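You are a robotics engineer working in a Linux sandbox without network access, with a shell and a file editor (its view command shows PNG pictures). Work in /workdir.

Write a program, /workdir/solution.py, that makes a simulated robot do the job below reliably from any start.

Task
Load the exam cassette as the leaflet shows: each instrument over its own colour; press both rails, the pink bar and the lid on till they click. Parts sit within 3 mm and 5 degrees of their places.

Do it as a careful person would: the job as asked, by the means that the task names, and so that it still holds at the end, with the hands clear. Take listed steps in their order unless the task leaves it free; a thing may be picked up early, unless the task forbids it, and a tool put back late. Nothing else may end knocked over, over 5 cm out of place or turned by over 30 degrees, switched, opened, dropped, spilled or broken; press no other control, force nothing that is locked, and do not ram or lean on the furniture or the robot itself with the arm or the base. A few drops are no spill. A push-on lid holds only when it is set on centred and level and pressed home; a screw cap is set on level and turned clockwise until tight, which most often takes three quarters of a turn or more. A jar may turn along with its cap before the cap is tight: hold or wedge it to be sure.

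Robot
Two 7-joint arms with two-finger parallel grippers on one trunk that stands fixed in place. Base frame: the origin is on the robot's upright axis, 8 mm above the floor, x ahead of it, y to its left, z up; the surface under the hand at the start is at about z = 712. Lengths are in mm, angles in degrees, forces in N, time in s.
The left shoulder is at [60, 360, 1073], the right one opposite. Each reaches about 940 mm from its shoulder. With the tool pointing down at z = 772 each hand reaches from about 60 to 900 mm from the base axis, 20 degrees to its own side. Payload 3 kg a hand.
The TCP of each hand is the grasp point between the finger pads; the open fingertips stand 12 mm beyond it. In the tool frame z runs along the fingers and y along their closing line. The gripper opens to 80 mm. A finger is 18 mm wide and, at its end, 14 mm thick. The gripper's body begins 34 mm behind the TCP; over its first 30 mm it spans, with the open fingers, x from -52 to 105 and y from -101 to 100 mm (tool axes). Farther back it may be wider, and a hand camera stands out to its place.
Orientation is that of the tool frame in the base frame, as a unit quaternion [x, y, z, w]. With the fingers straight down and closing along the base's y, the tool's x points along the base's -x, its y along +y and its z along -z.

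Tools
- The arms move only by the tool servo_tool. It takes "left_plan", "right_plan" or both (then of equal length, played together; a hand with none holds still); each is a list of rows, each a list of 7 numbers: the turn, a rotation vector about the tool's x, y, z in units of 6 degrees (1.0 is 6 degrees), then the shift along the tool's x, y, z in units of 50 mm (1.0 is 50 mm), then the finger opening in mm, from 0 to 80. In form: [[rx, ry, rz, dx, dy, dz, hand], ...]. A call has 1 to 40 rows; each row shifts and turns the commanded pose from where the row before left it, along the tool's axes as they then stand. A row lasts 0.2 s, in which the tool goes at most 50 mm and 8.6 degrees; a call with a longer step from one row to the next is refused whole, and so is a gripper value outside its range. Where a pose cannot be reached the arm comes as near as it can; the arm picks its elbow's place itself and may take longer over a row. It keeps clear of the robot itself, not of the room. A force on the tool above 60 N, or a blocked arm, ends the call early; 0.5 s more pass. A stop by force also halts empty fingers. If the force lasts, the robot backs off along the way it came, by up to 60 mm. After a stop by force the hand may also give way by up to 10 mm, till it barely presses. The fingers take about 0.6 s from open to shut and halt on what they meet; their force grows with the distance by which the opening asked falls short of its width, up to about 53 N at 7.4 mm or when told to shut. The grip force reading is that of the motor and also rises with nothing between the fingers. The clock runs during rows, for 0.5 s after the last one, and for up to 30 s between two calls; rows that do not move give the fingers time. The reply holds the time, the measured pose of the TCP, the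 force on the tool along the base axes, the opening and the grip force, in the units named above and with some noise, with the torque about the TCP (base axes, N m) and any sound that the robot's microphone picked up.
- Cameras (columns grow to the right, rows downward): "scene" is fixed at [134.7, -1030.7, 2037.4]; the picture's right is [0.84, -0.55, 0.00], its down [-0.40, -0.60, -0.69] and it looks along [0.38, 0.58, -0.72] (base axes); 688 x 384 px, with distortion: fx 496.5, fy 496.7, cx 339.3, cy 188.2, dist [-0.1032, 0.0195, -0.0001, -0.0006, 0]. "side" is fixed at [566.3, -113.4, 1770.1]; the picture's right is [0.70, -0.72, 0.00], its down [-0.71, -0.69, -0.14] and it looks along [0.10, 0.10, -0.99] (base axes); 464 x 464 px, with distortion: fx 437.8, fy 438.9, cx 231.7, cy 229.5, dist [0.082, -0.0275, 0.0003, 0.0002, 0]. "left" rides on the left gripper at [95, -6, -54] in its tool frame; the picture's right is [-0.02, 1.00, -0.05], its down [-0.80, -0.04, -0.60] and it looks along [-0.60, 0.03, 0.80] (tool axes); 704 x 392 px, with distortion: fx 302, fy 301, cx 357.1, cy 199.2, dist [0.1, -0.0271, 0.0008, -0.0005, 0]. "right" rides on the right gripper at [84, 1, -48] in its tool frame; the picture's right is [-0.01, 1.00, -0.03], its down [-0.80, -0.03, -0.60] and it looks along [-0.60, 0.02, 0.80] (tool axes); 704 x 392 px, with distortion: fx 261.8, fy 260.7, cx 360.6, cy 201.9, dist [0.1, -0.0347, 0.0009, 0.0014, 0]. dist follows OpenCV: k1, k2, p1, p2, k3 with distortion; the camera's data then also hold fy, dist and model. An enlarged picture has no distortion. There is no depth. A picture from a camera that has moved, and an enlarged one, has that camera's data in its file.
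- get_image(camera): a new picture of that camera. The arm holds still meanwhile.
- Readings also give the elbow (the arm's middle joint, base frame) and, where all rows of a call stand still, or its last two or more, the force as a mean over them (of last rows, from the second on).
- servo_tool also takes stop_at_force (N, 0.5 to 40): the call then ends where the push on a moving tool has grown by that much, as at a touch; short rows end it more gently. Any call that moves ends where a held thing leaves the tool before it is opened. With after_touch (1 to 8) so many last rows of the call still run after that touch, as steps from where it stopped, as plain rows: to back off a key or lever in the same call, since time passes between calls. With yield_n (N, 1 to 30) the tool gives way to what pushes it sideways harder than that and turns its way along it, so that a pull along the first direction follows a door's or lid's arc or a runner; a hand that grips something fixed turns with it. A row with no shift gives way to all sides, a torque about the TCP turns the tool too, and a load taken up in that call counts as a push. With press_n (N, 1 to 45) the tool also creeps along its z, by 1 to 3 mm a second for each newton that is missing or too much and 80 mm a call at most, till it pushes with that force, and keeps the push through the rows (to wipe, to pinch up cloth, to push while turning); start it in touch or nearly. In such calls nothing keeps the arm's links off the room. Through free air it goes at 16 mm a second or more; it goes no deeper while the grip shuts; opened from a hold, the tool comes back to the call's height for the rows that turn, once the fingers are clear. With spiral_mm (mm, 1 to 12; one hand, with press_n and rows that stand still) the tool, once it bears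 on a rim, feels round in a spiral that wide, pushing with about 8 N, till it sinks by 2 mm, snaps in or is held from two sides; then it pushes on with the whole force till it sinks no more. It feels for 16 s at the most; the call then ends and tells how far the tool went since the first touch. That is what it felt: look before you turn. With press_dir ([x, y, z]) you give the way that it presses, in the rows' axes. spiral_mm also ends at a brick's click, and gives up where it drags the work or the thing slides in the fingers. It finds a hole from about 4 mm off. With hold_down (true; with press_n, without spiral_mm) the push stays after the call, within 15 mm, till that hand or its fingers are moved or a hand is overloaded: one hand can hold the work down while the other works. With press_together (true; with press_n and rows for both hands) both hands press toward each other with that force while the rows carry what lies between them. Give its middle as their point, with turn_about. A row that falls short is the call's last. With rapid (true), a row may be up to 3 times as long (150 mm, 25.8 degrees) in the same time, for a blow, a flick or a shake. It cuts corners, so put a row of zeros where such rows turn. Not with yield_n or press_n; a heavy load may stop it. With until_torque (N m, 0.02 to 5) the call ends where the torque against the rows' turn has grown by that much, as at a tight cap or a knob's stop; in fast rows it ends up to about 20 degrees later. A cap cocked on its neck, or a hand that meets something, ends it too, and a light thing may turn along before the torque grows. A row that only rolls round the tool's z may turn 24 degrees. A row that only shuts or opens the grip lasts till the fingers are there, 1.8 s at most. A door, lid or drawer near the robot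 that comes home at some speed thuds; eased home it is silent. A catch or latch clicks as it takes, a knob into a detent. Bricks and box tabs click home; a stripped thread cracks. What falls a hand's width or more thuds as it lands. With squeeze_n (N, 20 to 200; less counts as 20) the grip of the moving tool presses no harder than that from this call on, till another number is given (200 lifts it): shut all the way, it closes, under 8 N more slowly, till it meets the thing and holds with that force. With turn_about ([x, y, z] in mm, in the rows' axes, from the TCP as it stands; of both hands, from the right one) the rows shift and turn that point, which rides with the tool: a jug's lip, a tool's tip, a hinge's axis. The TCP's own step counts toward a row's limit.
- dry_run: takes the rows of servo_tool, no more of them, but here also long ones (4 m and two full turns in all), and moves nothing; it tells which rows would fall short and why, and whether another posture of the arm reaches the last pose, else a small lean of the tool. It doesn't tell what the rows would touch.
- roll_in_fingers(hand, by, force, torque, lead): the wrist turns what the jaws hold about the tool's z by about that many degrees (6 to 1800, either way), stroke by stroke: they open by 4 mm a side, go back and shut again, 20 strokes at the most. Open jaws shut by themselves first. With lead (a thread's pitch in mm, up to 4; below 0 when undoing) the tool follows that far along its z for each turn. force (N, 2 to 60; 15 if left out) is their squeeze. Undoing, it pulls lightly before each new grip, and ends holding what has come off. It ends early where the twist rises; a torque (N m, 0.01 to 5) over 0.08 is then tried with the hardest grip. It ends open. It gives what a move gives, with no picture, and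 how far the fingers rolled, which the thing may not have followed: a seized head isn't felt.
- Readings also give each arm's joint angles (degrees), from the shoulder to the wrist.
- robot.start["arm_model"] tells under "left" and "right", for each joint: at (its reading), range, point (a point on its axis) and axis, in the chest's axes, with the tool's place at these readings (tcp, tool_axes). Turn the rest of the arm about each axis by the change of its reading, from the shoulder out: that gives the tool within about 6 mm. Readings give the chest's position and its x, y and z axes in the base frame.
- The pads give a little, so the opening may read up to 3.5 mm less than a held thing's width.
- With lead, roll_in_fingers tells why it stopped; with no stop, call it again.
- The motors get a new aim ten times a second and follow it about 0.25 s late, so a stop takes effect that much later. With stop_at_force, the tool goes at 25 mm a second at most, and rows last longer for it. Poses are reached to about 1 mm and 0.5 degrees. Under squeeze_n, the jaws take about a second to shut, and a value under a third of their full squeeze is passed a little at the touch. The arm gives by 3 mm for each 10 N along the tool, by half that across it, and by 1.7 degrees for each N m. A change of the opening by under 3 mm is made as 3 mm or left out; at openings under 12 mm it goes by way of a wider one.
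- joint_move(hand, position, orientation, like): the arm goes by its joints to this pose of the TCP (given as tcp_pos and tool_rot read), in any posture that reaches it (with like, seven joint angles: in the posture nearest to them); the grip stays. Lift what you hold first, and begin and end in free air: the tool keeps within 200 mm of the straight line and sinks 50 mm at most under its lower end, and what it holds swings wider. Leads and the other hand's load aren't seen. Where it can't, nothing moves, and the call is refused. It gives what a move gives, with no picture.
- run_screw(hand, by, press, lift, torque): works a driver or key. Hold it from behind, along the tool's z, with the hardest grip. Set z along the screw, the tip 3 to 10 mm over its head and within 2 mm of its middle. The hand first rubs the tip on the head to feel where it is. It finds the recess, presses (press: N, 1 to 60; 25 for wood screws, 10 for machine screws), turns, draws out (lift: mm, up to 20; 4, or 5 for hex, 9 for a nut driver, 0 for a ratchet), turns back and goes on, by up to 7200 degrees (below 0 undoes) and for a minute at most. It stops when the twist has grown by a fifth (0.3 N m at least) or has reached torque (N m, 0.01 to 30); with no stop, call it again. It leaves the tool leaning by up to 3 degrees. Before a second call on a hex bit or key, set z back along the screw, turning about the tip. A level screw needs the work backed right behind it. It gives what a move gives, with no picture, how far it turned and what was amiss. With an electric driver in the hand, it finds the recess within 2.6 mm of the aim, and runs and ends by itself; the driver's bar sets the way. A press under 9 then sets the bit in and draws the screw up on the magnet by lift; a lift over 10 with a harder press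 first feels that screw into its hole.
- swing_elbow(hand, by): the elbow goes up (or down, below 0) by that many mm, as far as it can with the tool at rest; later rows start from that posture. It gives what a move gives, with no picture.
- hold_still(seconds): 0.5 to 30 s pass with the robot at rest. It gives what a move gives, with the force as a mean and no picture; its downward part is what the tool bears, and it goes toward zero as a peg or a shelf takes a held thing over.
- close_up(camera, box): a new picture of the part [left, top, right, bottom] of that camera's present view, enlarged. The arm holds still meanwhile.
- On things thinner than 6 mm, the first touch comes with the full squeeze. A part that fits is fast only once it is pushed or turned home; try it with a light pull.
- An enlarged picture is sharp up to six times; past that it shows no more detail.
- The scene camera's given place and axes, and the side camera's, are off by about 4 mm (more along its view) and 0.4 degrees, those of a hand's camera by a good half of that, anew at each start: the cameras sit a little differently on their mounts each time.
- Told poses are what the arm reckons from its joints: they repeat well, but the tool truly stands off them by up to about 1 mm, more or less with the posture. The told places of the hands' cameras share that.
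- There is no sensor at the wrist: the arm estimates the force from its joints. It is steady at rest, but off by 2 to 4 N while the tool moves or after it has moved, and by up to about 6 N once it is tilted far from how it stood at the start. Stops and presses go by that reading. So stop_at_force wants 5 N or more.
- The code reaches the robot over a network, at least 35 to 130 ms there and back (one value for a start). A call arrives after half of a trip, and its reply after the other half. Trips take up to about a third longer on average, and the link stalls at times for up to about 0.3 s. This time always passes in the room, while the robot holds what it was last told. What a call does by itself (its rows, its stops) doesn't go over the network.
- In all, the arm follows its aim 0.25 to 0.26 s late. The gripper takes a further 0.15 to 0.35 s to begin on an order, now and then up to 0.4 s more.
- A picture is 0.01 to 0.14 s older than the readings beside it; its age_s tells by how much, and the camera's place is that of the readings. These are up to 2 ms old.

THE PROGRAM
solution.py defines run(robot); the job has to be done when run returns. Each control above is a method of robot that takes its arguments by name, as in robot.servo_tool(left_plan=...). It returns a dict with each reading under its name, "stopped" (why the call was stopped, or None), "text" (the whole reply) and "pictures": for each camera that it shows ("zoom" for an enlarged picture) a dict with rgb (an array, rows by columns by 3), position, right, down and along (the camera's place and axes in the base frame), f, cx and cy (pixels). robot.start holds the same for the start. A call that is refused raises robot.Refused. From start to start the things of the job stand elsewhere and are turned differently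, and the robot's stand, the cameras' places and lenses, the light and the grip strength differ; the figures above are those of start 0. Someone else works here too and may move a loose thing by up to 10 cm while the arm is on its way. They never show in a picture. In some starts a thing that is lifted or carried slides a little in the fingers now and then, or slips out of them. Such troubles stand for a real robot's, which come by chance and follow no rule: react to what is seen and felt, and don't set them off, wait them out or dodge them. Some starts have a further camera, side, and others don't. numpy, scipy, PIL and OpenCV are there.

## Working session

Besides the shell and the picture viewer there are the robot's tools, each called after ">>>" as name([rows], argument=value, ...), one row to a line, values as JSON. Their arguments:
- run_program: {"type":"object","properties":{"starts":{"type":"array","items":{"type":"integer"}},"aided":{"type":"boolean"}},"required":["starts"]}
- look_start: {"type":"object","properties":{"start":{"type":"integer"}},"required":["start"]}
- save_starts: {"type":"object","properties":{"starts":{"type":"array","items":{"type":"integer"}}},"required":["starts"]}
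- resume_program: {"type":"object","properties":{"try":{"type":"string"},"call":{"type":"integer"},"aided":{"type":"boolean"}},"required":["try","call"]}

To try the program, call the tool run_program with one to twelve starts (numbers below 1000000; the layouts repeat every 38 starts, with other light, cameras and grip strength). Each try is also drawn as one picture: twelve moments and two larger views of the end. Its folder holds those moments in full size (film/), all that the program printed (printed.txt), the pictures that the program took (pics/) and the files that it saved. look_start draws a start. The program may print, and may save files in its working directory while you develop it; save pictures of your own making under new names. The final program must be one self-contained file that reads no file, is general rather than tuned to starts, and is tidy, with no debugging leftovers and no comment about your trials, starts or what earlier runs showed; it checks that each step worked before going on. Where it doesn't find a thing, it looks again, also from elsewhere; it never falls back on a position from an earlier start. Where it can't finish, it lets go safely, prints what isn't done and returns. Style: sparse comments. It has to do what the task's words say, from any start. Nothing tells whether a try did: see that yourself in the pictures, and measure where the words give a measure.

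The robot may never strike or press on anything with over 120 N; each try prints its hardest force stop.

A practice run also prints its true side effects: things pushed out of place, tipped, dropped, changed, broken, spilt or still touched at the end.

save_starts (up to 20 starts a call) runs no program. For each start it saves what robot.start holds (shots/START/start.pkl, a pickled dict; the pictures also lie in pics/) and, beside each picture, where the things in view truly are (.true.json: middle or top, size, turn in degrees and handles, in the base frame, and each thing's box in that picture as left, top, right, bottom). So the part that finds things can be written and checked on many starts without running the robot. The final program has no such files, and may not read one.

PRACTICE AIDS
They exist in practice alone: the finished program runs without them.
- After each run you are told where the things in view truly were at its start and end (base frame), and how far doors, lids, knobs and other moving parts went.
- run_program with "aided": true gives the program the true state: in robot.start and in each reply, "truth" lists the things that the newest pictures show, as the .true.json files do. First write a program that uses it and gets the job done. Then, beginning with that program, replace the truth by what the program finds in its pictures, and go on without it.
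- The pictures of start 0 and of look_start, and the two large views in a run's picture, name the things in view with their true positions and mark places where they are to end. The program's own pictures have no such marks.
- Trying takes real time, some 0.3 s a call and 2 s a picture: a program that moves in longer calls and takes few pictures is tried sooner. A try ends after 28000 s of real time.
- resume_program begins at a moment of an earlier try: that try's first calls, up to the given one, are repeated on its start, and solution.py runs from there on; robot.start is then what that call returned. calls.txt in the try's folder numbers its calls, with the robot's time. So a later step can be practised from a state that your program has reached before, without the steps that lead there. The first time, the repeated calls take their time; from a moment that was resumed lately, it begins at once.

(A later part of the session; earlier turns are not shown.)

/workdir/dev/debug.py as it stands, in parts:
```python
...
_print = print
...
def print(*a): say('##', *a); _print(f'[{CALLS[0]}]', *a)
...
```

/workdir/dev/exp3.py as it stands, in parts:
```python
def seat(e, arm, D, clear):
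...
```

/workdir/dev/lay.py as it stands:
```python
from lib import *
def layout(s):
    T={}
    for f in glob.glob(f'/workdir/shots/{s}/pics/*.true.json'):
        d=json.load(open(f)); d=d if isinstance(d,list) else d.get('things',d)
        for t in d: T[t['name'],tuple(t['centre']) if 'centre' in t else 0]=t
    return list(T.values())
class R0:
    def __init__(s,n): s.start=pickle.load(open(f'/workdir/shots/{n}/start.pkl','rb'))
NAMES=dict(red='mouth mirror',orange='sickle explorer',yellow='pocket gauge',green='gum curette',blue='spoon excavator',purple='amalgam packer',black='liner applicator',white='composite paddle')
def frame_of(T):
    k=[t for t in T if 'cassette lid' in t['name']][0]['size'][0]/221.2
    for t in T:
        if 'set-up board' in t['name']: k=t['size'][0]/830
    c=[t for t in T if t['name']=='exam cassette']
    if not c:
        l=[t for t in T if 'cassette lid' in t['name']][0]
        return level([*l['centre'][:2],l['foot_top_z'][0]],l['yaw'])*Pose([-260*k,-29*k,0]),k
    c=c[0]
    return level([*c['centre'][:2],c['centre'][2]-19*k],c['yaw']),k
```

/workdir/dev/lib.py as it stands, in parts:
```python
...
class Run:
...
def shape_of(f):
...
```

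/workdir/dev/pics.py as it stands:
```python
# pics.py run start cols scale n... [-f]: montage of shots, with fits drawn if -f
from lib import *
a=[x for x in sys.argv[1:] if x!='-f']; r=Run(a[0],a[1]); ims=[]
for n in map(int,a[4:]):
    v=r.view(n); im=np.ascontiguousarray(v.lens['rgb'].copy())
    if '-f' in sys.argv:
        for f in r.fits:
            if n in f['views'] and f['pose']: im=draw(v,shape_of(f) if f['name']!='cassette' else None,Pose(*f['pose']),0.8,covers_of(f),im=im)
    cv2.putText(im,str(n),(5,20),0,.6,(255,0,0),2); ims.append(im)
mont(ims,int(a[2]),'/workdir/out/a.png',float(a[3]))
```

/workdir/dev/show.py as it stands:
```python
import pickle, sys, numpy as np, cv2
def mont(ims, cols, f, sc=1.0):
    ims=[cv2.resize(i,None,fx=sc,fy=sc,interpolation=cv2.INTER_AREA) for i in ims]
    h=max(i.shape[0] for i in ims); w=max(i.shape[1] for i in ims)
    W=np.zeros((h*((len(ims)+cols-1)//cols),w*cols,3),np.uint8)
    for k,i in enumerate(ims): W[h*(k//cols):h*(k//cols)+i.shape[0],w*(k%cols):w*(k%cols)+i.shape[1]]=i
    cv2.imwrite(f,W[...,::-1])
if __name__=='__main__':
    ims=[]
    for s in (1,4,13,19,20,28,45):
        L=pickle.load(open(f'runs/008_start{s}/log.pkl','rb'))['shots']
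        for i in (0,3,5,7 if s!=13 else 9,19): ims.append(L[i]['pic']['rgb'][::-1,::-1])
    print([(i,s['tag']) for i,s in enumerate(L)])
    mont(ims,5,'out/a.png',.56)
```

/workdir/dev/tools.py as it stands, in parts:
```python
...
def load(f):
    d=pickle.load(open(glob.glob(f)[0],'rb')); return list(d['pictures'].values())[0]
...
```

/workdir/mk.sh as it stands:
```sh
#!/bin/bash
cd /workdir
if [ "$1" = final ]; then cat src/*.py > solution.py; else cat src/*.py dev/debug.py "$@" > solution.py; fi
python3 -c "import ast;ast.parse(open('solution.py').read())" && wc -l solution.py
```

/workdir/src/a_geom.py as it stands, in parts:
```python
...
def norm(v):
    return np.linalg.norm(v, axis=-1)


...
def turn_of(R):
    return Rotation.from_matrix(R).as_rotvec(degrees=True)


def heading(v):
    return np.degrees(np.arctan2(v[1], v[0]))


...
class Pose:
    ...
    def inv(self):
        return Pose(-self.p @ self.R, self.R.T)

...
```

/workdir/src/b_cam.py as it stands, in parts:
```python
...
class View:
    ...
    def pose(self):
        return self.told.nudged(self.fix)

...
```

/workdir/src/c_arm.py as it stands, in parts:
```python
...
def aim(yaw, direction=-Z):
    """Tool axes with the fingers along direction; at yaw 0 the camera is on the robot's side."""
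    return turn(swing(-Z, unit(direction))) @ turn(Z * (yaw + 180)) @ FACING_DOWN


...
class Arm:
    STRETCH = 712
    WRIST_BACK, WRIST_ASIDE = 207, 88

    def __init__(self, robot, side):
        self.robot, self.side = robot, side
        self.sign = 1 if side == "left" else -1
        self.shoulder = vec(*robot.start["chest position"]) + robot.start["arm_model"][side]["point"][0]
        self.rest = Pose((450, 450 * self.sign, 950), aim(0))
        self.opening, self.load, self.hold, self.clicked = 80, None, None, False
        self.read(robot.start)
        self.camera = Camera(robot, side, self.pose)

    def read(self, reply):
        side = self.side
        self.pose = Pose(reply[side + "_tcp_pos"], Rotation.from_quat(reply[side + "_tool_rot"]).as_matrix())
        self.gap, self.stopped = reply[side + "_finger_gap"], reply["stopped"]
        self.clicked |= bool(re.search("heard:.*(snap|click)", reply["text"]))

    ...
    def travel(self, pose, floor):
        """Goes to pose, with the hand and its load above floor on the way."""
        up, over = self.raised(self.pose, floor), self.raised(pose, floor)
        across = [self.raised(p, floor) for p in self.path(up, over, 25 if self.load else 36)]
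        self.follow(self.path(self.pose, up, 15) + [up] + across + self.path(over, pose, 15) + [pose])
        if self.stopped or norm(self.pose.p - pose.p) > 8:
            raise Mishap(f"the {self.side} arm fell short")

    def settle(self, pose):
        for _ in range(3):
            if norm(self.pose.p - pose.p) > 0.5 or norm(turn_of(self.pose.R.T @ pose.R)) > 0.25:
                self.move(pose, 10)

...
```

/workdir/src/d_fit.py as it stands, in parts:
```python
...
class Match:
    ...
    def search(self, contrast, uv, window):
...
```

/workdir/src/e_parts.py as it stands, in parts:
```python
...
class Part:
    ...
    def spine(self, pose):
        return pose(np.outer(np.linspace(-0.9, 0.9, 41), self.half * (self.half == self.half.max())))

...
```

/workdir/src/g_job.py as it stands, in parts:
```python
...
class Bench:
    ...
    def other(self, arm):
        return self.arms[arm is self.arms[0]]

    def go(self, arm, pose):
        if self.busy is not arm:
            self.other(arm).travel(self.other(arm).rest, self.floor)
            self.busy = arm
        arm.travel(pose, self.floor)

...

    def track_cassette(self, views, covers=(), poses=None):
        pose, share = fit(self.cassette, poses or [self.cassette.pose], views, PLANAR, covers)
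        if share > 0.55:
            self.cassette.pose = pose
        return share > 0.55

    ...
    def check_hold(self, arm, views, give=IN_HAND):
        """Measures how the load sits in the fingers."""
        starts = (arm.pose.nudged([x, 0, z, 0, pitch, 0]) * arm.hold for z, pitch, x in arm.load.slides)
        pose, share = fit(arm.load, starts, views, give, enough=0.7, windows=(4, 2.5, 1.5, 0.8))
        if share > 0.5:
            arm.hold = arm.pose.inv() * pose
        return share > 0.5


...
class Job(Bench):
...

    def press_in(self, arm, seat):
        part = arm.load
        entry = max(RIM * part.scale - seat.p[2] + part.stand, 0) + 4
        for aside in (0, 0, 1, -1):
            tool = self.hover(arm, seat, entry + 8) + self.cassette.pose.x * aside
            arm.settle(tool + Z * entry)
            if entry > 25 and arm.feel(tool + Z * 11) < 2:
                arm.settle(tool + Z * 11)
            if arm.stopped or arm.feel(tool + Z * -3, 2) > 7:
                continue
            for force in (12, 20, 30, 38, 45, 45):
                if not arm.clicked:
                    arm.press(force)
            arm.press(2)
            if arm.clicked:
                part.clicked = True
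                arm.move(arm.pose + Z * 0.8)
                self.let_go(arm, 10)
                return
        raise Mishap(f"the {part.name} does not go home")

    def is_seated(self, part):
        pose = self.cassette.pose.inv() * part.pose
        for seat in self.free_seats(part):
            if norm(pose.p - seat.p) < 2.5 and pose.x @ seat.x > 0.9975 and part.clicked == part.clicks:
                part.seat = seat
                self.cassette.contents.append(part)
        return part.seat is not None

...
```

>>> run_program(starts=[9,0,29])

```text
start 9: the program ran to its end; ended at 582 s after 364 calls; force stops 0; side effects: none; picture: runs/016_start9/film.png
truly, at the start (base frame, mm): mouth mirror middle [822.0, 137.0, 732.0], turned -102.0 degrees; sickle explorer middle [838.0, 264.0, 732.0], turned 78.0 degrees; pocket gauge middle [799.0, 77.0, 732.0], turned -102.0 degrees; gum curette middle [831.0, 233.0, 732.0], turned 78.0 degrees; spoon excavator middle [825.0, 202.0, 732.0], turned -102.0 degrees; amalgam packer middle [805.0, 108.0, 732.0], turned -102.0 degrees; liner applicator middle [844.0, 295.0, 732.0], turned 78.0 degrees; composite paddle middle [818.0, 170.0, 732.0], turned -102.0 degrees; notched rail middle [577.0, -299.0, 728.0], turned 76.0 degrees; notched rail middle [622.0, -308.0, 728.0], turned -102.0 degrees; hold-down bar middle [648.0, -35.0, 725.0], turned 75.0 degrees; slotted cassette lid middle [757.0, -337.0, 733.0], turned -102.0 degrees; exam cassette middle [782.0, -75.0, 738.0], turned -102.0 degrees; cassette set-up board middle [758.0, -70.0, 725.0], turned -102.0 degrees
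truly, at the end (base frame, mm): mouth mirror middle [809.0, 2.0, 736.0], turned -102.0 degrees; sickle explorer middle [792.0, -18.0, 736.0], turned 78.0 degrees; pocket gauge middle [788.0, -41.0, 736.0], turned -102.0 degrees; gum curette middle [783.0, -64.0, 736.0], turned 78.0 degrees; spoon excavator middle [778.0, -87.0, 736.0], turned -102.0 degrees; amalgam packer middle [773.0, -110.0, 736.0], turned -102.0 degrees; liner applicator middle [767.0, -132.0, 736.0], turned 78.0 degrees; composite paddle middle [764.0, -156.0, 736.0], turned -102.0 degrees; notched rail middle [820.0, -84.0, 732.0], turned 78.0 degrees; notched rail middle [740.0, -67.0, 732.0], turned -102.0 degrees; hold-down bar middle [780.0, -76.0, 748.0], turned 78.0 degrees; slotted cassette lid middle [780.0, -76.0, 763.0], turned 78.0 degrees
[362] The cassette is loaded and closed.

start 0: the program ran to its end; ended at 1035 s after 553 calls; force stops 0; side effects: none; picture: runs/016_start0/film.png
truly, at the start (base frame, mm): mouth mirror middle [774.0, 184.0, 733.0], turned -76.0 degrees; sickle explorer middle [741.0, 274.0, 733.0], turned 104.0 degrees; pocket gauge middle [780.0, 120.0, 733.0], turned -76.0 degrees; gum curette middle [733.0, 305.0, 733.0], turned 104.0 degrees; spoon excavator middle [748.0, 243.0, 733.0], turned -76.0 degrees; amalgam packer middle [772.0, 151.0, 733.0], turned -76.0 degrees; liner applicator middle [725.0, 335.0, 733.0], turned 104.0 degrees; composite paddle middle [756.0, 212.0, 733.0], turned -76.0 degrees; notched rail middle [730.0, -314.0, 726.0], turned 110.0 degrees; notched rail middle [792.0, -301.0, 729.0], turned -76.0 degrees; hold-down bar middle [688.0, -95.0, 725.0], turned 104.0 degrees; slotted cassette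 lid middle [924.0, -267.0, 733.0], turned -76.0 degrees; exam cassette middle [831.0, -22.0, 738.0], turned -76.0 degrees; cassette set-up board middle [808.0, -28.0, 725.0], turned -76.0 degrees
truly, at the end (base frame, mm): mouth mirror middle [705.0, 27.0, 737.0], turned 94.0 degrees; sickle explorer middle [700.0, 2.0, 737.0], turned 104.0 degrees; pocket gauge middle [707.0, -20.0, 737.0], turned -76.0 degrees; gum curette middle [712.0, -42.0, 737.0], turned 104.0 degrees; spoon excavator middle [718.0, -65.0, 737.0], turned -75.0 degrees; amalgam packer middle [722.0, -88.0, 737.0], turned -76.0 degrees; liner applicator middle [728.0, -110.0, 737.0], turned 104.0 degrees; composite paddle middle [752.0, 211.0, 733.0], turned -76.0 degrees; notched rail middle [674.0, -64.0, 733.0], turned 104.0 degrees; notched rail middle [753.0, -44.0, 733.0], turned -76.0 degrees; hold-down bar middle [621.0, 159.0, 725.0], turned 104.0 degrees; slotted cassette lid middle [924.0, -267.0, 733.0], turned -76.0 degrees
[338] Trying again: the left arm fell short.
[360] Trying again: the left arm fell short.
[382] Trying again: the left arm fell short.
[405] Trying again: the left arm fell short.
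[427] Trying again: the left arm fell short.
[449] Trying again: the left arm fell short.
[471] Trying again: the left arm fell short.
[493] Trying again: the left arm fell short.
[516] Trying again: the left arm fell short.
[538] Trying again: the left arm fell short.
[549] Stopped: a step kept failing. Not done: white instrument, pink bar, lid.

start 29: the program ran to its end; ended at 682 s after 431 calls; force stops 0; side effects: none; picture: runs/016_start29/film.png
truly, at the start (base frame, mm): mouth mirror middle [778.0, -47.0, 734.0], turned -96.0 degrees; sickle explorer middle [781.0, 84.0, 734.0], turned -96.0 degrees; pocket gauge middle [761.0, -110.0, 734.0], turned -96.0 degrees; gum curette middle [777.0, 52.0, 734.0], turned -96.0 degrees; spoon excavator middle [774.0, 19.0, 734.0], turned -96.0 degrees; amalgam packer middle [764.0, -78.0, 734.0], turned -96.0 degrees; liner applicator middle [784.0, 117.0, 734.0], turned 84.0 degrees; composite paddle middle [771.0, -13.0, 734.0], turned -96.0 degrees; notched rail middle [563.0, -504.0, 730.0], turned 88.0 degrees; notched rail middle [623.0, -520.0, 730.0], turned -96.0 degrees; hold-down bar middle [599.0, -170.0, 726.0], turned -110.0 degrees; slotted cassette lid middle [762.0, -534.0, 735.0], turned -96.0 degrees
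truly, at the end (base frame, mm): mouth mirror middle [777.0, -182.0, 738.0], turned -95.0 degrees; sickle explorer middle [764.0, -205.0, 738.0], turned -95.0 degrees; pocket gauge middle [762.0, -228.0, 738.0], turned -95.0 degrees; gum curette middle [758.0, -252.0, 738.0], turned -95.0 degrees; spoon excavator middle [759.0, -276.0, 738.0], turned -95.0 degrees; amalgam packer middle [755.0, -299.0, 738.0], turned -95.0 degrees; liner applicator middle [752.0, -323.0, 738.0], turned -95.0 degrees; composite paddle middle [751.0, -347.0, 738.0], turned -95.0 degrees; notched rail middle [799.0, -268.0, 734.0], turned 85.0 degrees; notched rail middle [716.0, -260.0, 734.0], turned -95.0 degrees; hold-down bar middle [758.0, -264.0, 750.0], turned -95.0 degrees; slotted cassette lid middle [758.0, -264.0, 765.0], turned -95.0 degrees; cassette set-up board middle [736.0, -263.0, 726.0], turned -96.0 degrees; exam cassette middle [758.0, -264.0, 740.0], turned -95.0 degrees
[286] Trying again: the white instrument sits badly in the fingers.
[307] Trying again: the white instrument sits badly in the fingers.
[328] Trying again: the white instrument sits badly in the fingers.
[429] The cassette is loaded and closed.
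```

```bash
cd /workdir && export OMP_NUM_THREADS=1; grep -A7 "pick white" runs/016_start0/trace.txt | cut -c1-300 | head -9; grep -E "check_hold white|pick white" runs/016_start29/trace.txt | cut -c1-150 | head -8; cat > dev/joints.py <<'EOF'
from lib import *
r=Run(sys.argv[1],sys.argv[2]); last=None
for n,side,j,p,R,f in r.L['joints']:
    if side==sys.argv[3] and int(sys.argv[4])<=n<=int(sys.argv[5]) and (last is None or norm(p-last)>60): print(n,np.round(j).astype(int),p.round().astype(int),round(heading(-R[:,0]))); last=p
EOF
python3 dev/joints.py 016 0 left 0 60;  python3 dev/joints.py 016 0 left 300 345; python3 dev/pics.py 016 29 2 1 $(grep "check_hold white" runs/016_start29/trace.txt | sed 's/\].*//;s/\[//' | sed -n '1p;$p') -f
```

```text
[332] pick white instrument [-245.7  -15.7   13.8] yaw 90 tilt 1 cost 4.1 left lean 36 yaw -166 at [-5.   0.   7.1]
[334]   fit pick white instrument [334] 1.00 x1 [1.5 0.2 0. ] [ 0.   0.  -0.1]
[336]   feel left pick -0.2  [ 0.3  0.1 -0.2]
[337]   fingers left 0 10.4
[338]   text left ['left hand out of reach, approached as far as the arm can: row 14 (row 14: joint 1, 2 at its end (1 is at the shoulder); short by 26.0 mm and 0.0 degrees)'] gap 10.4
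[338] ## Trying again: the left arm fell short.
[341]   fit check_hold white instrument [341] 1.00 x1 [ 0.2 -0.1  0.4] [ 0.  -0.3  0. ]
[343]   feel left put_down 6.6 STOP [0.2 0.7 6.6]
[343] let_go white instrument [-245.5  -15.    14.4] yaw 90 tilt 1
[279] pick white instrument [-251.7  -15.    13.8] yaw 90 tilt 1 cost 0.7 right lean 1 yaw -6 at [-17.8   0.    8.7]
[281]   fit pick white instrument [281] 1.00 x1 [-0.4  0.1  0. ] [-0.  0.  0.]
[286]   fit check_hold white instrument [286] 0.50 x1 [0.2 0.  0.1] [ 0.   0.2 -0. ]
[288]   fit check_hold white instrument [288] 0.50 x1 [-0.1 -0.  -0. ] [ 0.  -0.1 -0. ]
[300] pick white instrument [-251.8  -15.3   14.1] yaw 90 tilt 1 cost 0.7 right lean 1 yaw -6 at [-17.8  -0.    8.7]
[302]   fit pick white instrument [302] 1.00 x1 [-0.2  0.  -0. ] [-0.  0.  0.]
[307]   fit check_hold white instrument [307] 0.50 x1 [0.1 0.  0. ] [ 0.   0.1 -0. ]
[309]   fit check_hold white instrument [309] 0.50 x1 [-0.1  0.  -0. ] [ 0.  -0.1 -0. ]
0 [  0  -8   0 136   0  52   0] [ 542  360 1018] 0
1 [ -6 -14  -7 154  -3  40 -11] [450 450 950] 0
14 [ 20  62  10  66 -13  34 -54] [802  -2 821] -88
16 [36 45 -9 91 13 22 35] [738   0 863] 17
18 [ 34  65 -12  58  16  43  53] [801  -8 823] 34
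23 [ 25  31 -14 101  10  49  21] [708 220 905] 14
25 [ 33  13 -14 129   5  38  30] [573 184 905] 14
27 [43 41 -8 84  7 56 48] [639 -67 905] 15
29 [ 17 -16 -32 154 -12  41  -4] [450 450 949] 0
305 [ 38  53 -41  91  42  52  -4] [746 298 815] 14
307 [ 34  50 -42  97  43  50 -13] [724 386 816] 14
309 [ 41  49 -36 109  53  24 -16] [708 331 781] 14
314 [ 60  75 -42  56  36  52  42] [ 710 -114  786] 14
323 [ 116   22 -127  154   27   43  -33] [447 450 948] 0
329 [ 161  -68 -127   72  -55   65   52] [778 175 816] 14
331 [ 148  -63 -126   86  -56   61   50] [754 262 818] 14
333 [ 148  -65 -128   99 -112   46  -84] [756 212 782] -166
338 [ 164  -99  -97   83 -133   79  -92] [740  -7 785] -165
340 [ 138  -84 -112  100 -127   61  -92] [756 212 767] -166
```

View /workdir/out/a.png

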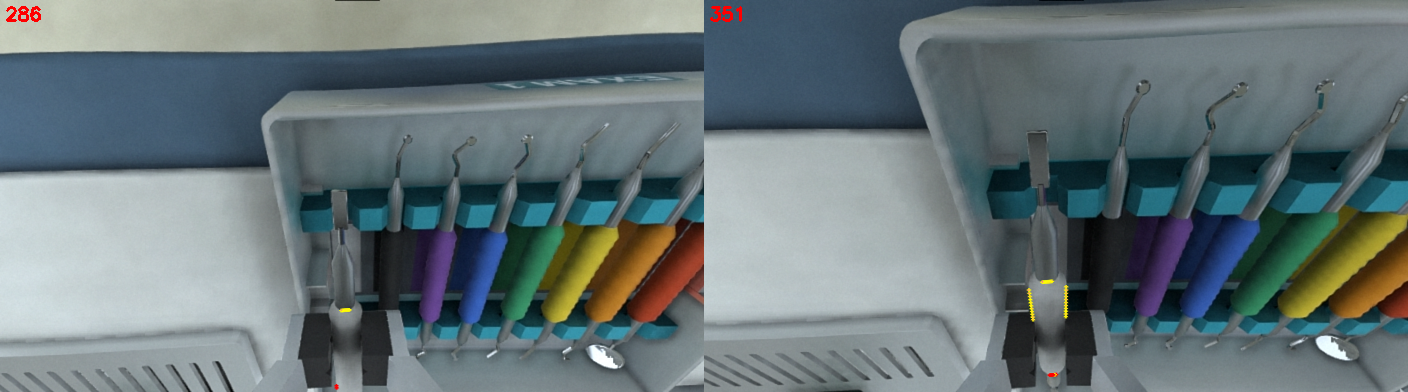

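```bash
cd /workdir && python3 - <<'EOF'
s=open('src/c_arm.py').read()
s=s.replace('''    WRIST_BACK, WRIST_ASIDE = 207, 88
''','''    WRIST_BACK, WRIST_ASIDE = 207, 88
    UPRIGHT = [0, -15, 0, 150, 0, 40, 0]
''')
s=s.replace('''        self.clicked |= bool(''','''        self.wound_up = max(abs(angle) for angle in reply[side + "_joint angles"][0:3:2]) > 100
        self.clicked |= bool(''')
s=s.replace('''    def settle(self, pose):''','''    def park(self, floor):
        """Goes out of the other arm's way and brings the elbow back upright."""
        self.travel(self.rest, floor)
        with contextlib.suppress(self.robot.Refused):
            self.read(self.robot.joint_move(hand=self.side, position=self.rest.p.tolist(), like=self.UPRIGHT,
                                            orientation=Rotation.from_matrix(self.rest.R).as_quat().tolist()))

    def settle(self, pose):''')
open('src/c_arm.py','w').write(s)
s=open('src/g_job.py').read()
s=s.replace('''            self.other(arm).travel(self.other(arm).rest, self.floor)
            self.busy = arm
''','''            self.other(arm).park(self.floor)
            self.busy = arm
        if arm.wound_up and not arm.load:
            arm.park(self.floor)
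''')
s=s.replace('''        if share > 0.5:
            arm.hold = arm.pose.inv() * pose
        return share > 0.5
''','''        if share < 0.4:
            return False
        before, arm.hold = arm.hold, arm.pose.inv() * pose
        return arm.load.clicks or norm(arm.load.spine(before) - arm.load.spine(arm.hold)).max() < 2
''')
open('src/g_job.py','w').write(s)
EOF
cat > dev/rep.py <<'EOF'
# rep.py run [start]: the unusual lines of the traces
import sys,glob,re
for d in sorted(glob.glob(f'/workdir/runs/{sys.argv[1]}_start{sys.argv[2] if len(sys.argv)>2 else "*"}')):
    print('==',d.split('/')[-1]); low={}; seat=[]; k=0
    for l in open(d+'/trace.txt'):
        l=l.rstrip(); show=False
        m=re.search(r'fit (\w+) (.*?) \[.*?\] (\d\.\d\d) x(\d+) \[(.*?)\] \[(.*?)\]',l)
        if m:
            who,name,sh=m[1],m[2],float(m[3]); dp=max(abs(float(x)) for x in m[5].split()); dr=max(abs(float(x)) for x in m[6].split())
            low.setdefault(who,[]).append(sh)
            show=(who=='check_hold' and (dp>1.8 or dr>1.8 or sh<.5)) or (who=='track_cassette' and (sh<.62 or dp>2.5)) or (who=='pick' and (sh<.65 or dp>2)) or (who=='inspect' and sh<.7) or (who=='bedded' and sh<.7)
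        elif 'text' in l: show='heard: snap' not in l and 'touch' not in l
        elif '##' in l: show='loaded and closed' not in l
        elif 'feel' in l: show='STOP' in l and 'press_in' not in l and 'put_down' not in l
        elif re.search('press (38|45)',l): show=True
        elif 'is_seated' in l and 'True' in l:
            v=[float(x) for x in re.findall(r'-?\d+\.\d*',l)]; seat.append(f'{sum(x*x for x in v[:3])**.5:.1f}')
        if show:
            k+=1
            if k<14: print('  ',re.sub(r'\s+',' ',l)[:190])
    print('   lowest',{w:min(v) for w,v in low.items()},'seat',' '.join(seat))
EOF
./mk.sh
```

```text
1455 solution.py
```

>>> run_program(starts=[0,39,40,41])

```text
start 0: the program ran to its end; ended at 711 s after 432 calls; force stops 0; side effects: none; picture: runs/017_start0/film.png
truly, at the start (base frame, mm): mouth mirror middle [774.0, 184.0, 733.0], turned -76.0 degrees; sickle explorer middle [741.0, 274.0, 733.0], turned 104.0 degrees; pocket gauge middle [780.0, 120.0, 733.0], turned -76.0 degrees; gum curette middle [733.0, 305.0, 733.0], turned 104.0 degrees; spoon excavator middle [748.0, 243.0, 733.0], turned -76.0 degrees; amalgam packer middle [772.0, 151.0, 733.0], turned -76.0 degrees; liner applicator middle [725.0, 335.0, 733.0], turned 104.0 degrees; composite paddle middle [756.0, 212.0, 733.0], turned -76.0 degrees; notched rail middle [730.0, -314.0, 726.0], turned 110.0 degrees; notched rail middle [792.0, -301.0, 729.0], turned -76.0 degrees; hold-down bar middle [688.0, -95.0, 725.0], turned 104.0 degrees; slotted cassette lid middle [924.0, -267.0, 733.0], turned -76.0 degrees; exam cassette middle [831.0, -22.0, 738.0], turned -76.0 degrees; cassette set-up board middle [808.0, -28.0, 725.0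], turned -76.0 degrees
truly, at the end (base frame, mm): mouth mirror middle [823.0, 58.0, 737.0], turned -76.0 degrees; sickle explorer middle [819.0, 33.0, 737.0], turned 104.0 degrees; pocket gauge middle [824.0, 11.0, 737.0], turned -76.0 degrees; gum curette middle [830.0, -12.0, 737.0], turned 104.0 degrees; spoon excavator middle [834.0, -34.0, 737.0], turned -76.0 degrees; amalgam packer middle [840.0, -57.0, 737.0], turned -76.0 degrees; liner applicator middle [847.0, -80.0, 737.0], turned 104.0 degrees; composite paddle middle [850.0, -102.0, 737.0], turned -76.0 degrees; notched rail middle [791.0, -34.0, 733.0], turned 104.0 degrees; notched rail middle [871.0, -14.0, 733.0], turned -76.0 degrees; hold-down bar middle [831.0, -24.0, 748.0], turned 104.0 degrees; slotted cassette lid middle [831.0, -24.0, 763.0], turned -76.0 degrees
[430] The cassette is loaded and closed.

start 39: the program ran to its end; ended at 716 s after 427 calls; force stops 0; side effects: none; picture: runs/017_start39/film.png
truly, at the start (base frame, mm): mouth mirror middle [795.0, 37.0, 743.0], turned -91.0 degrees; sickle explorer middle [787.0, 130.0, 743.0], turned -91.0 degrees; pocket gauge middle [783.0, -25.0, 743.0], turned -91.0 degrees; gum curette middle [787.0, 161.0, 743.0], turned 89.0 degrees; spoon excavator middle [786.0, 99.0, 743.0], turned -91.0 degrees; amalgam packer middle [784.0, 6.0, 743.0], turned -91.0 degrees; liner applicator middle [788.0, 192.0, 743.0], turned 89.0 degrees; composite paddle middle [785.0, 68.0, 743.0], turned -91.0 degrees; notched rail middle [594.0, -434.0, 729.0], turned 86.0 degrees; notched rail middle [682.0, -424.0, 740.0], turned -91.0 degrees; hold-down bar middle [599.0, -183.0, 733.0], turned 74.0 degrees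; slotted cassette lid middle [816.0, -427.0, 744.0], turned -91.0 degrees; cassette set-up board middle [770.0, -172.0, 736.0], turned -91.0 degrees; exam cassette middle [794.0, -172.0, 749.0], turned -91.0 degrees
truly, at the end (base frame, mm): mouth mirror middle [805.0, -92.0, 747.0], turned -91.0 degrees; sickle explorer middle [794.0, -115.0, 747.0], turned -91.0 degrees; pocket gauge middle [792.0, -138.0, 747.0], turned -92.0 degrees; gum curette middle [794.0, -160.0, 747.0], turned 89.0 degrees; spoon excavator middle [793.0, -183.0, 747.0], turned -91.0 degrees; amalgam packer middle [791.0, -205.0, 747.0], turned -91.0 degrees; liner applicator middle [791.0, -228.0, 747.0], turned 89.0 degrees; composite paddle middle [791.0, -251.0, 747.0], turned -92.0 degrees; notched rail middle [832.0, -173.0, 743.0], turned 89.0 degrees; notched rail middle [752.0, -171.0, 743.0], turned -91.0 degrees; hold-down bar middle [792.0, -172.0, 759.0], turned 88.0 degrees; slotted cassette lid middle [792.0, -172.0, 773.0], turned -91.0 degrees
[425] The cassette is loaded and closed.

start 40: the program ran to its end; ended at 908 s after 524 calls; force stops 0; side effects: none; picture: runs/017_start40/film.png
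truly, at the start (base frame, mm): mouth mirror middle [793.0, 73.0, 737.0], turned -86.0 degrees; sickle explorer middle [776.0, 165.0, 737.0], turned -86.0 degrees; pocket gauge middle [787.0, 11.0, 737.0], turned -86.0 degrees; gum curette middle [771.0, 227.0, 737.0], turned 94.0 degrees; spoon excavator middle [778.0, 134.0, 737.0], turned -86.0 degrees; amalgam packer middle [785.0, 42.0, 737.0], turned -86.0 degrees; liner applicator middle [774.0, 196.0, 737.0], turned 94.0 degrees; composite paddle middle [780.0, 103.0, 737.0], turned -86.0 degrees; notched rail middle [668.0, -409.0, 734.0], turned 92.0 degrees; notched rail middle [634.0, -419.0, 723.0], turned -83.0 degrees; hold-down bar middle [587.0, -59.0, 723.0], turned 90.0 degrees; slotted cassette lid middle [858.0, -384.0, 738.0], turned -86.0 degrees; cassette set-up board middle [788.0, -136.0, 730.0], turned -86.0 degrees; exam cassette middle [812.0, -134.0, 743.0], turned -86.0 degrees
truly, at the end (base frame, mm): mouth mirror middle [815.0, -51.0, 741.0], turned -86.0 degrees; sickle explorer middle [808.0, -74.0, 741.0], turned -86.0 degrees; pocket gauge middle [808.0, -97.0, 741.0], turned -86.0 degrees; gum curette middle [809.0, -119.0, 741.0], turned 94.0 degrees; spoon excavator middle [812.0, -141.0, 741.0], turned -86.0 degrees; amalgam packer middle [812.0, -164.0, 741.0], turned -86.0 degrees; liner applicator middle [814.0, -186.0, 741.0], turned 94.0 degrees; composite paddle middle [814.0, -208.0, 741.0], turned 94.0 degrees; notched rail middle [771.0, -133.0, 738.0], turned 94.0 degrees; notched rail middle [850.0, -127.0, 738.0], turned 94.0 degrees; hold-down bar middle [810.0, -130.0, 753.0], turned 94.0 degrees; slotted cassette lid middle [810.0, -130.0, 767.0], turned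 -86.0 degrees
[350] Trying again: the white instrument sits badly in the fingers.
[441] Trying again: the pink bar does not go home.
[522] The cassette is loaded and closed.

start 41: the program ran to its end; ended at 697 s after 417 calls; force stops 0; side effects: none; picture: runs/017_start41/film.png
truly, at the start (base frame, mm): mouth mirror middle [807.0, 66.0, 735.0], turned -91.0 degrees; sickle explorer middle [799.0, 160.0, 735.0], turned -91.0 degrees; pocket gauge middle [795.0, 3.0, 735.0], turned -91.0 degrees; gum curette middle [800.0, 192.0, 735.0], turned -91.0 degrees; spoon excavator middle [798.0, 129.0, 735.0], turned -91.0 degrees; amalgam packer middle [796.0, 34.0, 735.0], turned -91.0 degrees; liner applicator middle [800.0, 223.0, 735.0], turned -91.0 degrees; composite paddle middle [797.0, 97.0, 735.0], turned -91.0 degrees; notched rail middle [629.0, -487.0, 728.0], turned 90.0 degrees; notched rail middle [692.0, -401.0, 731.0], turned -91.0 degrees; hold-down bar middle [646.0, -151.0, 727.0], turned -91.0 degrees; slotted cassette lid middle [827.0, -405.0, 735.0], turned -91.0 degrees; cassette set-up board middle [781.0, -146.0, 727.0], turned -91.0 degrees; exam cassette middle [805.0, -147.0, 740.0], turned -91.0 degrees
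truly, at the end (base frame, mm): mouth mirror middle [819.0, -67.0, 739.0], turned 0.0 degrees; sickle explorer middle [808.0, -89.0, 739.0], turned -92.0 degrees; pocket gauge middle [806.0, -112.0, 739.0], turned -92.0 degrees; gum curette middle [806.0, -135.0, 739.0], turned -92.0 degrees; spoon excavator middle [803.0, -158.0, 739.0], turned -92.0 degrees; amalgam packer middle [804.0, -181.0, 739.0], turned -91.0 degrees; liner applicator middle [803.0, -204.0, 739.0], turned -92.0 degrees; composite paddle middle [802.0, -227.0, 739.0], turned -92.0 degrees; notched rail middle [764.0, -146.0, 735.0], turned 88.0 degrees; notched rail middle [845.0, -148.0, 735.0], turned -92.0 degrees; hold-down bar middle [805.0, -147.0, 750.0], turned -92.0 degrees; slotted cassette lid middle [805.0, -147.0, 765.0], turned -92.0 degrees
[415] The cassette is loaded and closed.
```

```bash
cd /workdir && python3 dev/rep.py 017
```

```text
== 017_start0
   [421] fit track_cassette cassette [419, 421] 0.09 x1 [0.6 0.6 0. ] [ 0. -0. -0.4]
   lowest {'track_cassette': 0.09, 'inspect': 0.85, 'pick': 0.75, 'check_hold': 0.75, 'bedded': 0.85} seat 0.7 2.0 2.1 2.1 1.8 1.9 0.6 0.6 2.1 0.3 1.4 0.7
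== 017_start39
   [46] fit pick pink bar [46] 0.63 x1 [-0.1 -0.3 -0. ] [-0. -0. 0.]
   [74] feel right pick 5.8 STOP [ 0.8 -0.6 5.8]
   [156] fit track_cassette cassette [154, 156] 0.86 x1 [-0.5 -4.1 0. ] [ 0. 0. -0.1]
   [319] fit check_hold black instrument [319] 0.45 x1 [-0.6 -0. 0.1] [-0. -0.2 -0. ]
   [346] fit check_hold white instrument [346] 0.50 x1 [ 0.3 -0. 0.9] [-0. -2. -0.]
   [416] fit track_cassette cassette [414, 416] 0.10 x1 [-0.1 0.5 0. ] [-0. 0. -0.5]
   lowest {'track_cassette': 0.1, 'inspect': 0.77, 'pick': 0.63, 'check_hold': 0.45, 'bedded': 0.72} seat 1.2 0.7 1.5 1.6 0.0 1.7 1.9 0.0 0.4 1.5 0.2 0.9
== 017_start40
   [74] feel right pick 5.1 STOP [0.2 0.3 5.1]
   [94] fit check_hold rail [94] 0.79 x1 [ 0.1 -0.1 -2.6] [0.1 2.5 0.2]
   [130] fit track_cassette cassette [128, 130] 0.85 x1 [ 0.3 -3.1 0. ] [0. 0. 0.]
   [350] ## Trying again: the white instrument sits badly in the fingers.
   [386] fit bedded white instrument [384, 386] 0.42 x1 [ 2.2 -0. 0. ] [-0. -0.6 0. ]
   [405] fit check_hold pink bar [405] 0.81 x1 [-4.3 0.3 -4.6] [-0.1 5.1 -0. ]
   [411] fit check_hold pink bar [411] 0.85 x1 [-1.2 -0.4 -0.5] [ 0.1 -3.2 -0. ]
   [417] fit check_hold pink bar [417] 0.86 x1 [1.5 0.3 0.8] [-0.1 -2.8 0.1]
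   [425] press 38 0.1 False
   [426] press 45 -0.1 False
   [427] press 45 -0.1 False
   [430] fit check_hold pink bar [430] 0.80 x1 [ 2.7 -0.1 1.5] [ 0. -2.9 -0.1]
   [438] press 38 -0.1 False
   lowest {'track_cassette': 0.09, 'inspect': 0.75, 'pick': 0.68, 'check_hold': 0.57, 'bedded': 0.42} seat 0.2 0.7 0.8 2.0 0.5 0.2 1.0 0.0 0.3 1.7 1.4 0.6
== 017_start41
   [82] fit check_hold rail [81, 82] 0.83 x1 [-0.2 -2.8 -0.1] [-0.9 0.2 -2.4]
   [150] fit track_cassette cassette [148, 150] 0.87 x1 [ 0.1 -4.1 -0. ] [ 0. -0. -0.]
   [391] fit check_hold lid [391] 0.76 x1 [ 0.3 -0.2 -2.1] [-0.1 0. -0. ]
   [398] press 38 -1.1 True
   [406] fit track_cassette cassette [404, 406] 0.08 x1 [-0.7 1.9 0. ] [-0. -0. 0.2]
   lowest {'track_cassette': 0.08, 'inspect': 0.79, 'pick': 0.76, 'check_hold': 0.76, 'bedded': 0.9} seat 0.4 1.2 1.8 2.1 0.1 0.5 1.0 0.0 0.2 0.6 0.8 0.7
```

```bash
cd /workdir && export OMP_NUM_THREADS=1; cat > dev/t1.py <<'EOF'
from lay import *
for t in layout(13):
    if any(w in t['name'] for w in ('rail','mirror','paddle','packer')): print(t)
EOF
python3 dev/t1.py | cut -c1-400
```

```text
{'name': 'mouth mirror', 'centre': [784.0, 157.0, 742.0], 'size': [17.0, 11.0, 134.0], 'yaw': -81.0, 'tilt': 90, 'foot_top_z': [736.0, 747.0], 'box': [239, 204, 269, 271]}
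{'name': 'amalgam packer', 'centre': [779.0, 125.0, 742.0], 'size': [11.0, 11.0, 145.0], 'yaw': -81.0, 'tilt': 90, 'foot_top_z': [736.0, 747.0], 'box': [213, 197, 246, 271]}
{'name': 'composite paddle', 'centre': [769.0, 186.0, 742.0], 'size': [11.0, 11.0, 145.0], 'yaw': -81.0, 'tilt': 90, 'foot_top_z': [736.0, 747.0], 'box': [258, 193, 284, 268]}
{'name': 'notched rail', 'centre': [712.0, -318.0, 738.0], 'size': [192.0, 11.0, 18.0], 'yaw': -81.0, 'tilt': 0, 'foot_top_z': [729.0, 747.0]}
{'name': 'notched rail', 'centre': [683.0, -372.0, 731.0], 'size': [192.0, 11.0, 18.0], 'yaw': -79.0, 'tilt': 113, 'foot_top_z': [722.0, 741.0]}
```

```bash
cd /workdir && export OMP_NUM_THREADS=1; cat > dev/t1.py <<'EOF'
from lib import *
for st in (41,40):
    r=Run('017',st); J={j[0]:j for j in r.L['joints']}
    for l in open(r.dir+'/trace.txt'):
        m=re.match(r'\[(\d+)\] let_go (\w+) instr',l)
        if m:
            n=int(m[1]); fs=[f for f in r.fits if f['views'][-1]<=n]
            C=Pose(*[f for f in fs if f['name']=='cassette'][-1]['pose']); h=[f for f in fs if f['who']=='check_hold'][-1]; v=r.S[h['views'][0]]
            hold=Pose(v['p'],v['R']).inv()*Pose(*h['pose']); seat=C*shape_of(h).seats[0]; out=[]
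            for i in range(h['views'][0]-1,n+2):
                if i in J: out.append(str((seat.inv()*Pose(J[i][3],J[i][4])*hold)([[-42,0,0],[42,0,0]])[:,1].round(2)))
            print(st,m[2],' '.join(out))
EOF
python3 dev/t1.py
```

```text
41 red [0.07 0.25] [-0.36 -0.18] [0.12 0.31] [ 0.17 -0.16]
41 orange [0.47 0.76] [-0.87 -0.58] [0.59 0.03] [-0.02  0.27] [-1.03 -0.75]
41 yellow [-0.44 -0.27] [0.6  0.03] [-0.15  0.02] [-0.15  0.02]
41 green [-0.98 -0.69] [ 0.28 -0.1 ] [0.56 0.68] [-0.36 -0.24] [-0.36 -0.24]
41 blue [0.59 0.27] [-0.8  -0.45] [0.43 0.27] [-0.23 -0.42] [-0.42  0.06]
41 purple [-0.4  -0.31] [-0.3  -0.21]
41 black [0.23 0.4 ] [0.13 0.3 ] [-0.15  0.05] [-0.15  0.05] [-0.17 -0.01]
41 white [-0.58  0.  ] [-0.16 -0.27] [0.66 0.39] [-0.53 -0.8 ] [-0.54 -0.64]
40 red [-0.73 -0.6 ] [0.36 0.65] [-0.24  0.05] [ 0.33 -0.21] [ 0.33 -0.21]
40 orange [-0.6  -0.85] [0.24 0.65] [ 0.14 -0.12] [ 0.14 -0.12] [ 0.14 -0.12]
40 yellow [-0.91 -1.1 ] [0.78 0.58] [-0.29  0.17] [ 0.08 -0.15] [ 0.08 -0.15]
40 green [-0.68 -0.49] [0.37 0.03] [0.44 0.63] [-0.8  -0.61] [-0.81 -0.62]
40 blue [-0.14 -0.24] [-0.36  0.1 ] [-0.03 -0.18] [0.15 0.04] [0.15 0.04]
40 purple [0.09 0.44] [-0.08  0.32] [ 0.16 -0.07] [ 0.12 -0.16] [ 0.12 -0.16]
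40 black [-0.27 -0.16] [-0.39 -0.  ] [-0.1  -0.57] [0.59 0.78] [0.49 0.64]
40 white [316.34 316.29] [316.13 316.66] [316.54 316.37] [317.74 317.48]
40 white [0.23 0.16] [0.46 0.39] [-0.19 -0.26] [-0.22  0.37] [-0.12  0.47]
```

```bash
cd /workdir && cat > dev/x_servo.py <<'EOF'
def run(robot):
    j = Job(robot); JOB[0] = j
    arm = j.arms[1]; j.go(arm, Pose((680, -20, 800), aim(0)))
    p0 = arm.pose; out = []
    def step(dy, n=1, tail=0, **kw):
        rows = [[0, 0, 0, 0, dy / n / 50, 0, 80]] * n + [[0, 0, 0, 0, 0, 0, 80]] * tail
        arm.read(robot.servo_tool(left_plan=rows, **kw)); d = p0.inv() * arm.pose
        return f'{d.p[1]:.2f}/{turn_of(d.R)[2]:.2f}'
    def series(name, *a, count=12, **kw):
        out.append(name + ' ' + ' '.join(step(*a, **kw) for _ in range(count)))
    series('zero', 0); series('+0.1', 0.1); series('zero', 0, count=6); series('-0.1', -0.1); series('+0.4', 0.4, count=8); series('-0.4', -0.4, count=8)
    out.append('alt0.6 ' + ' '.join(step(s * 0.6) for s in (1, -1) * 6))
    out.append('alt0.6 slow ' + ' '.join(step(s * 0.6, 10) for s in (1, -1) * 6))
    out.append('alt0.6 tail ' + ' '.join(step(s * 0.6, 1, 10) for s in (1, -1) * 6))
    out.append('alt5 ' + ' '.join(step(s * 5, 2, 1) for s in (1, -1) * 6))
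    series('zero long', 0, 15, count=8)
    for o in out: _print(o)
EOF
./mk.sh dev/x_servo.py
```

```text
1472 solution.py
```

>>> run_program(starts=[41], aided=true)

```text
start 41: the program ran to its end; ended at 165 s after 117 calls; force stops 0; side effects: none; picture: runs/018_start41/film.png
truly, at the start (base frame, mm): mouth mirror middle [807.0, 66.0, 735.0], turned -91.0 degrees; sickle explorer middle [799.0, 160.0, 735.0], turned -91.0 degrees; pocket gauge middle [795.0, 3.0, 735.0], turned -91.0 degrees; gum curette middle [800.0, 192.0, 735.0], turned -91.0 degrees; spoon excavator middle [798.0, 129.0, 735.0], turned -91.0 degrees; amalgam packer middle [796.0, 34.0, 735.0], turned -91.0 degrees; liner applicator middle [800.0, 223.0, 735.0], turned -91.0 degrees; composite paddle middle [797.0, 97.0, 735.0], turned -91.0 degrees; notched rail middle [629.0, -487.0, 728.0], turned 90.0 degrees; notched rail middle [692.0, -401.0, 731.0], turned -91.0 degrees; hold-down bar middle [646.0, -151.0, 727.0], turned -91.0 degrees; slotted cassette lid middle [827.0, -405.0, 735.0], turned -91.0 degrees; cassette set-up board middle [781.0, -146.0, 727.0], turned -91.0 degrees; exam cassette middle [805.0, -147.0, 740.0], turned -91.0 degrees
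truly, at the end (base frame, mm): mouth mirror middle [807.0, 66.0, 735.0], turned -91.0 degrees; sickle explorer middle [799.0, 160.0, 735.0], turned -91.0 degrees; pocket gauge middle [795.0, 3.0, 735.0], turned -91.0 degrees; gum curette middle [800.0, 192.0, 735.0], turned -91.0 degrees; spoon excavator middle [798.0, 129.0, 735.0], turned -91.0 degrees; amalgam packer middle [796.0, 34.0, 735.0], turned -91.0 degrees; liner applicator middle [800.0, 223.0, 735.0], turned -91.0 degrees; composite paddle middle [797.0, 97.0, 735.0], turned -91.0 degrees; notched rail middle [629.0, -487.0, 728.0], turned 90.0 degrees; notched rail middle [692.0, -401.0, 731.0], turned -91.0 degrees; hold-down bar middle [646.0, -151.0, 727.0], turned -91.0 degrees; slotted cassette lid middle [827.0, -405.0, 735.0], turned -91.0 degrees; cassette set-up board middle [781.0, -146.0, 727.0], turned -91.0 degrees; exam cassette middle [805.0, -147.0, 740.0], turned -91.0 degrees
zero -0.50/0.00 -0.40/0.00 -0.40/0.00 -0.40/0.00 -0.40/0.00 -0.40/0.00 -0.40/0.00 -0.40/0.00 -0.40/0.00 -0.40/0.00 -0.40/0.00 -0.40/0.00
+0.1 -0.40/0.00 -0.40/0.00 -0.40/0.00 0.50/0.00 0.40/0.00 0.40/0.00 0.40/0.00 0.40/0.00 0.40/0.00 0.40/0.00 0.40/0.00 0.40/0.00
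zero 0.40/0.00 0.40/0.00 0.40/0.00 0.40/0.00 0.40/0.00 0.40/0.00
-0.1 0.40/0.00 0.40/0.00 0.40/0.00 0.40/0.00 0.40/0.00 0.40/0.00 0.40/0.00 0.40/0.00 0.40/0.00 0.40/0.00 0.40/0.00 -0.50/0.00
+0.4 0.40/0.00 0.40/0.00 0.40/0.00 1.60/0.00 1.60/0.00 1.60/0.00 2.50/0.00 2.40/0.00
-0.4 2.40/0.00 2.40/0.00 1.50/0.00 1.60/0.00 1.60/0.00 0.10/0.00 0.10/0.00 0.10/0.00
alt0.6 0.10/0.00 0.10/0.00 0.10/0.00 0.10/0.00 0.10/0.00 0.10/0.00 0.10/0.00 0.10/0.00 0.10/0.00 0.10/0.00 0.10/0.00 0.10/0.00
alt0.6 slow 0.10/0.00 0.10/0.00 0.10/0.00 0.10/0.00 0.10/0.00 0.10/0.00 0.10/0.00 0.10/0.00 0.10/0.00 0.10/0.00 0.10/0.00 0.10/0.00
alt0.6 tail 0.10/0.00 0.10/0.00 0.10/0.00 0.10/0.00 0.10/0.00 0.10/0.00 0.10/0.00 0.10/0.00 0.10/0.00 0.10/0.00 0.10/0.00 0.10/0.00
alt5 4.60/0.00 0.10/0.00 4.70/0.00 0.00/0.00 4.40/0.00 -0.20/0.00 4.80/0.00 -0.60/0.00 5.00/0.00 -0.20/0.00 4.10/0.00 -0.30/0.00
zero long -0.20/0.00 -0.20/0.00 -0.20/0.00 -0.20/0.00 -0.20/0.00 -0.20/0.00 -0.20/0.00 -0.20/0.00
```

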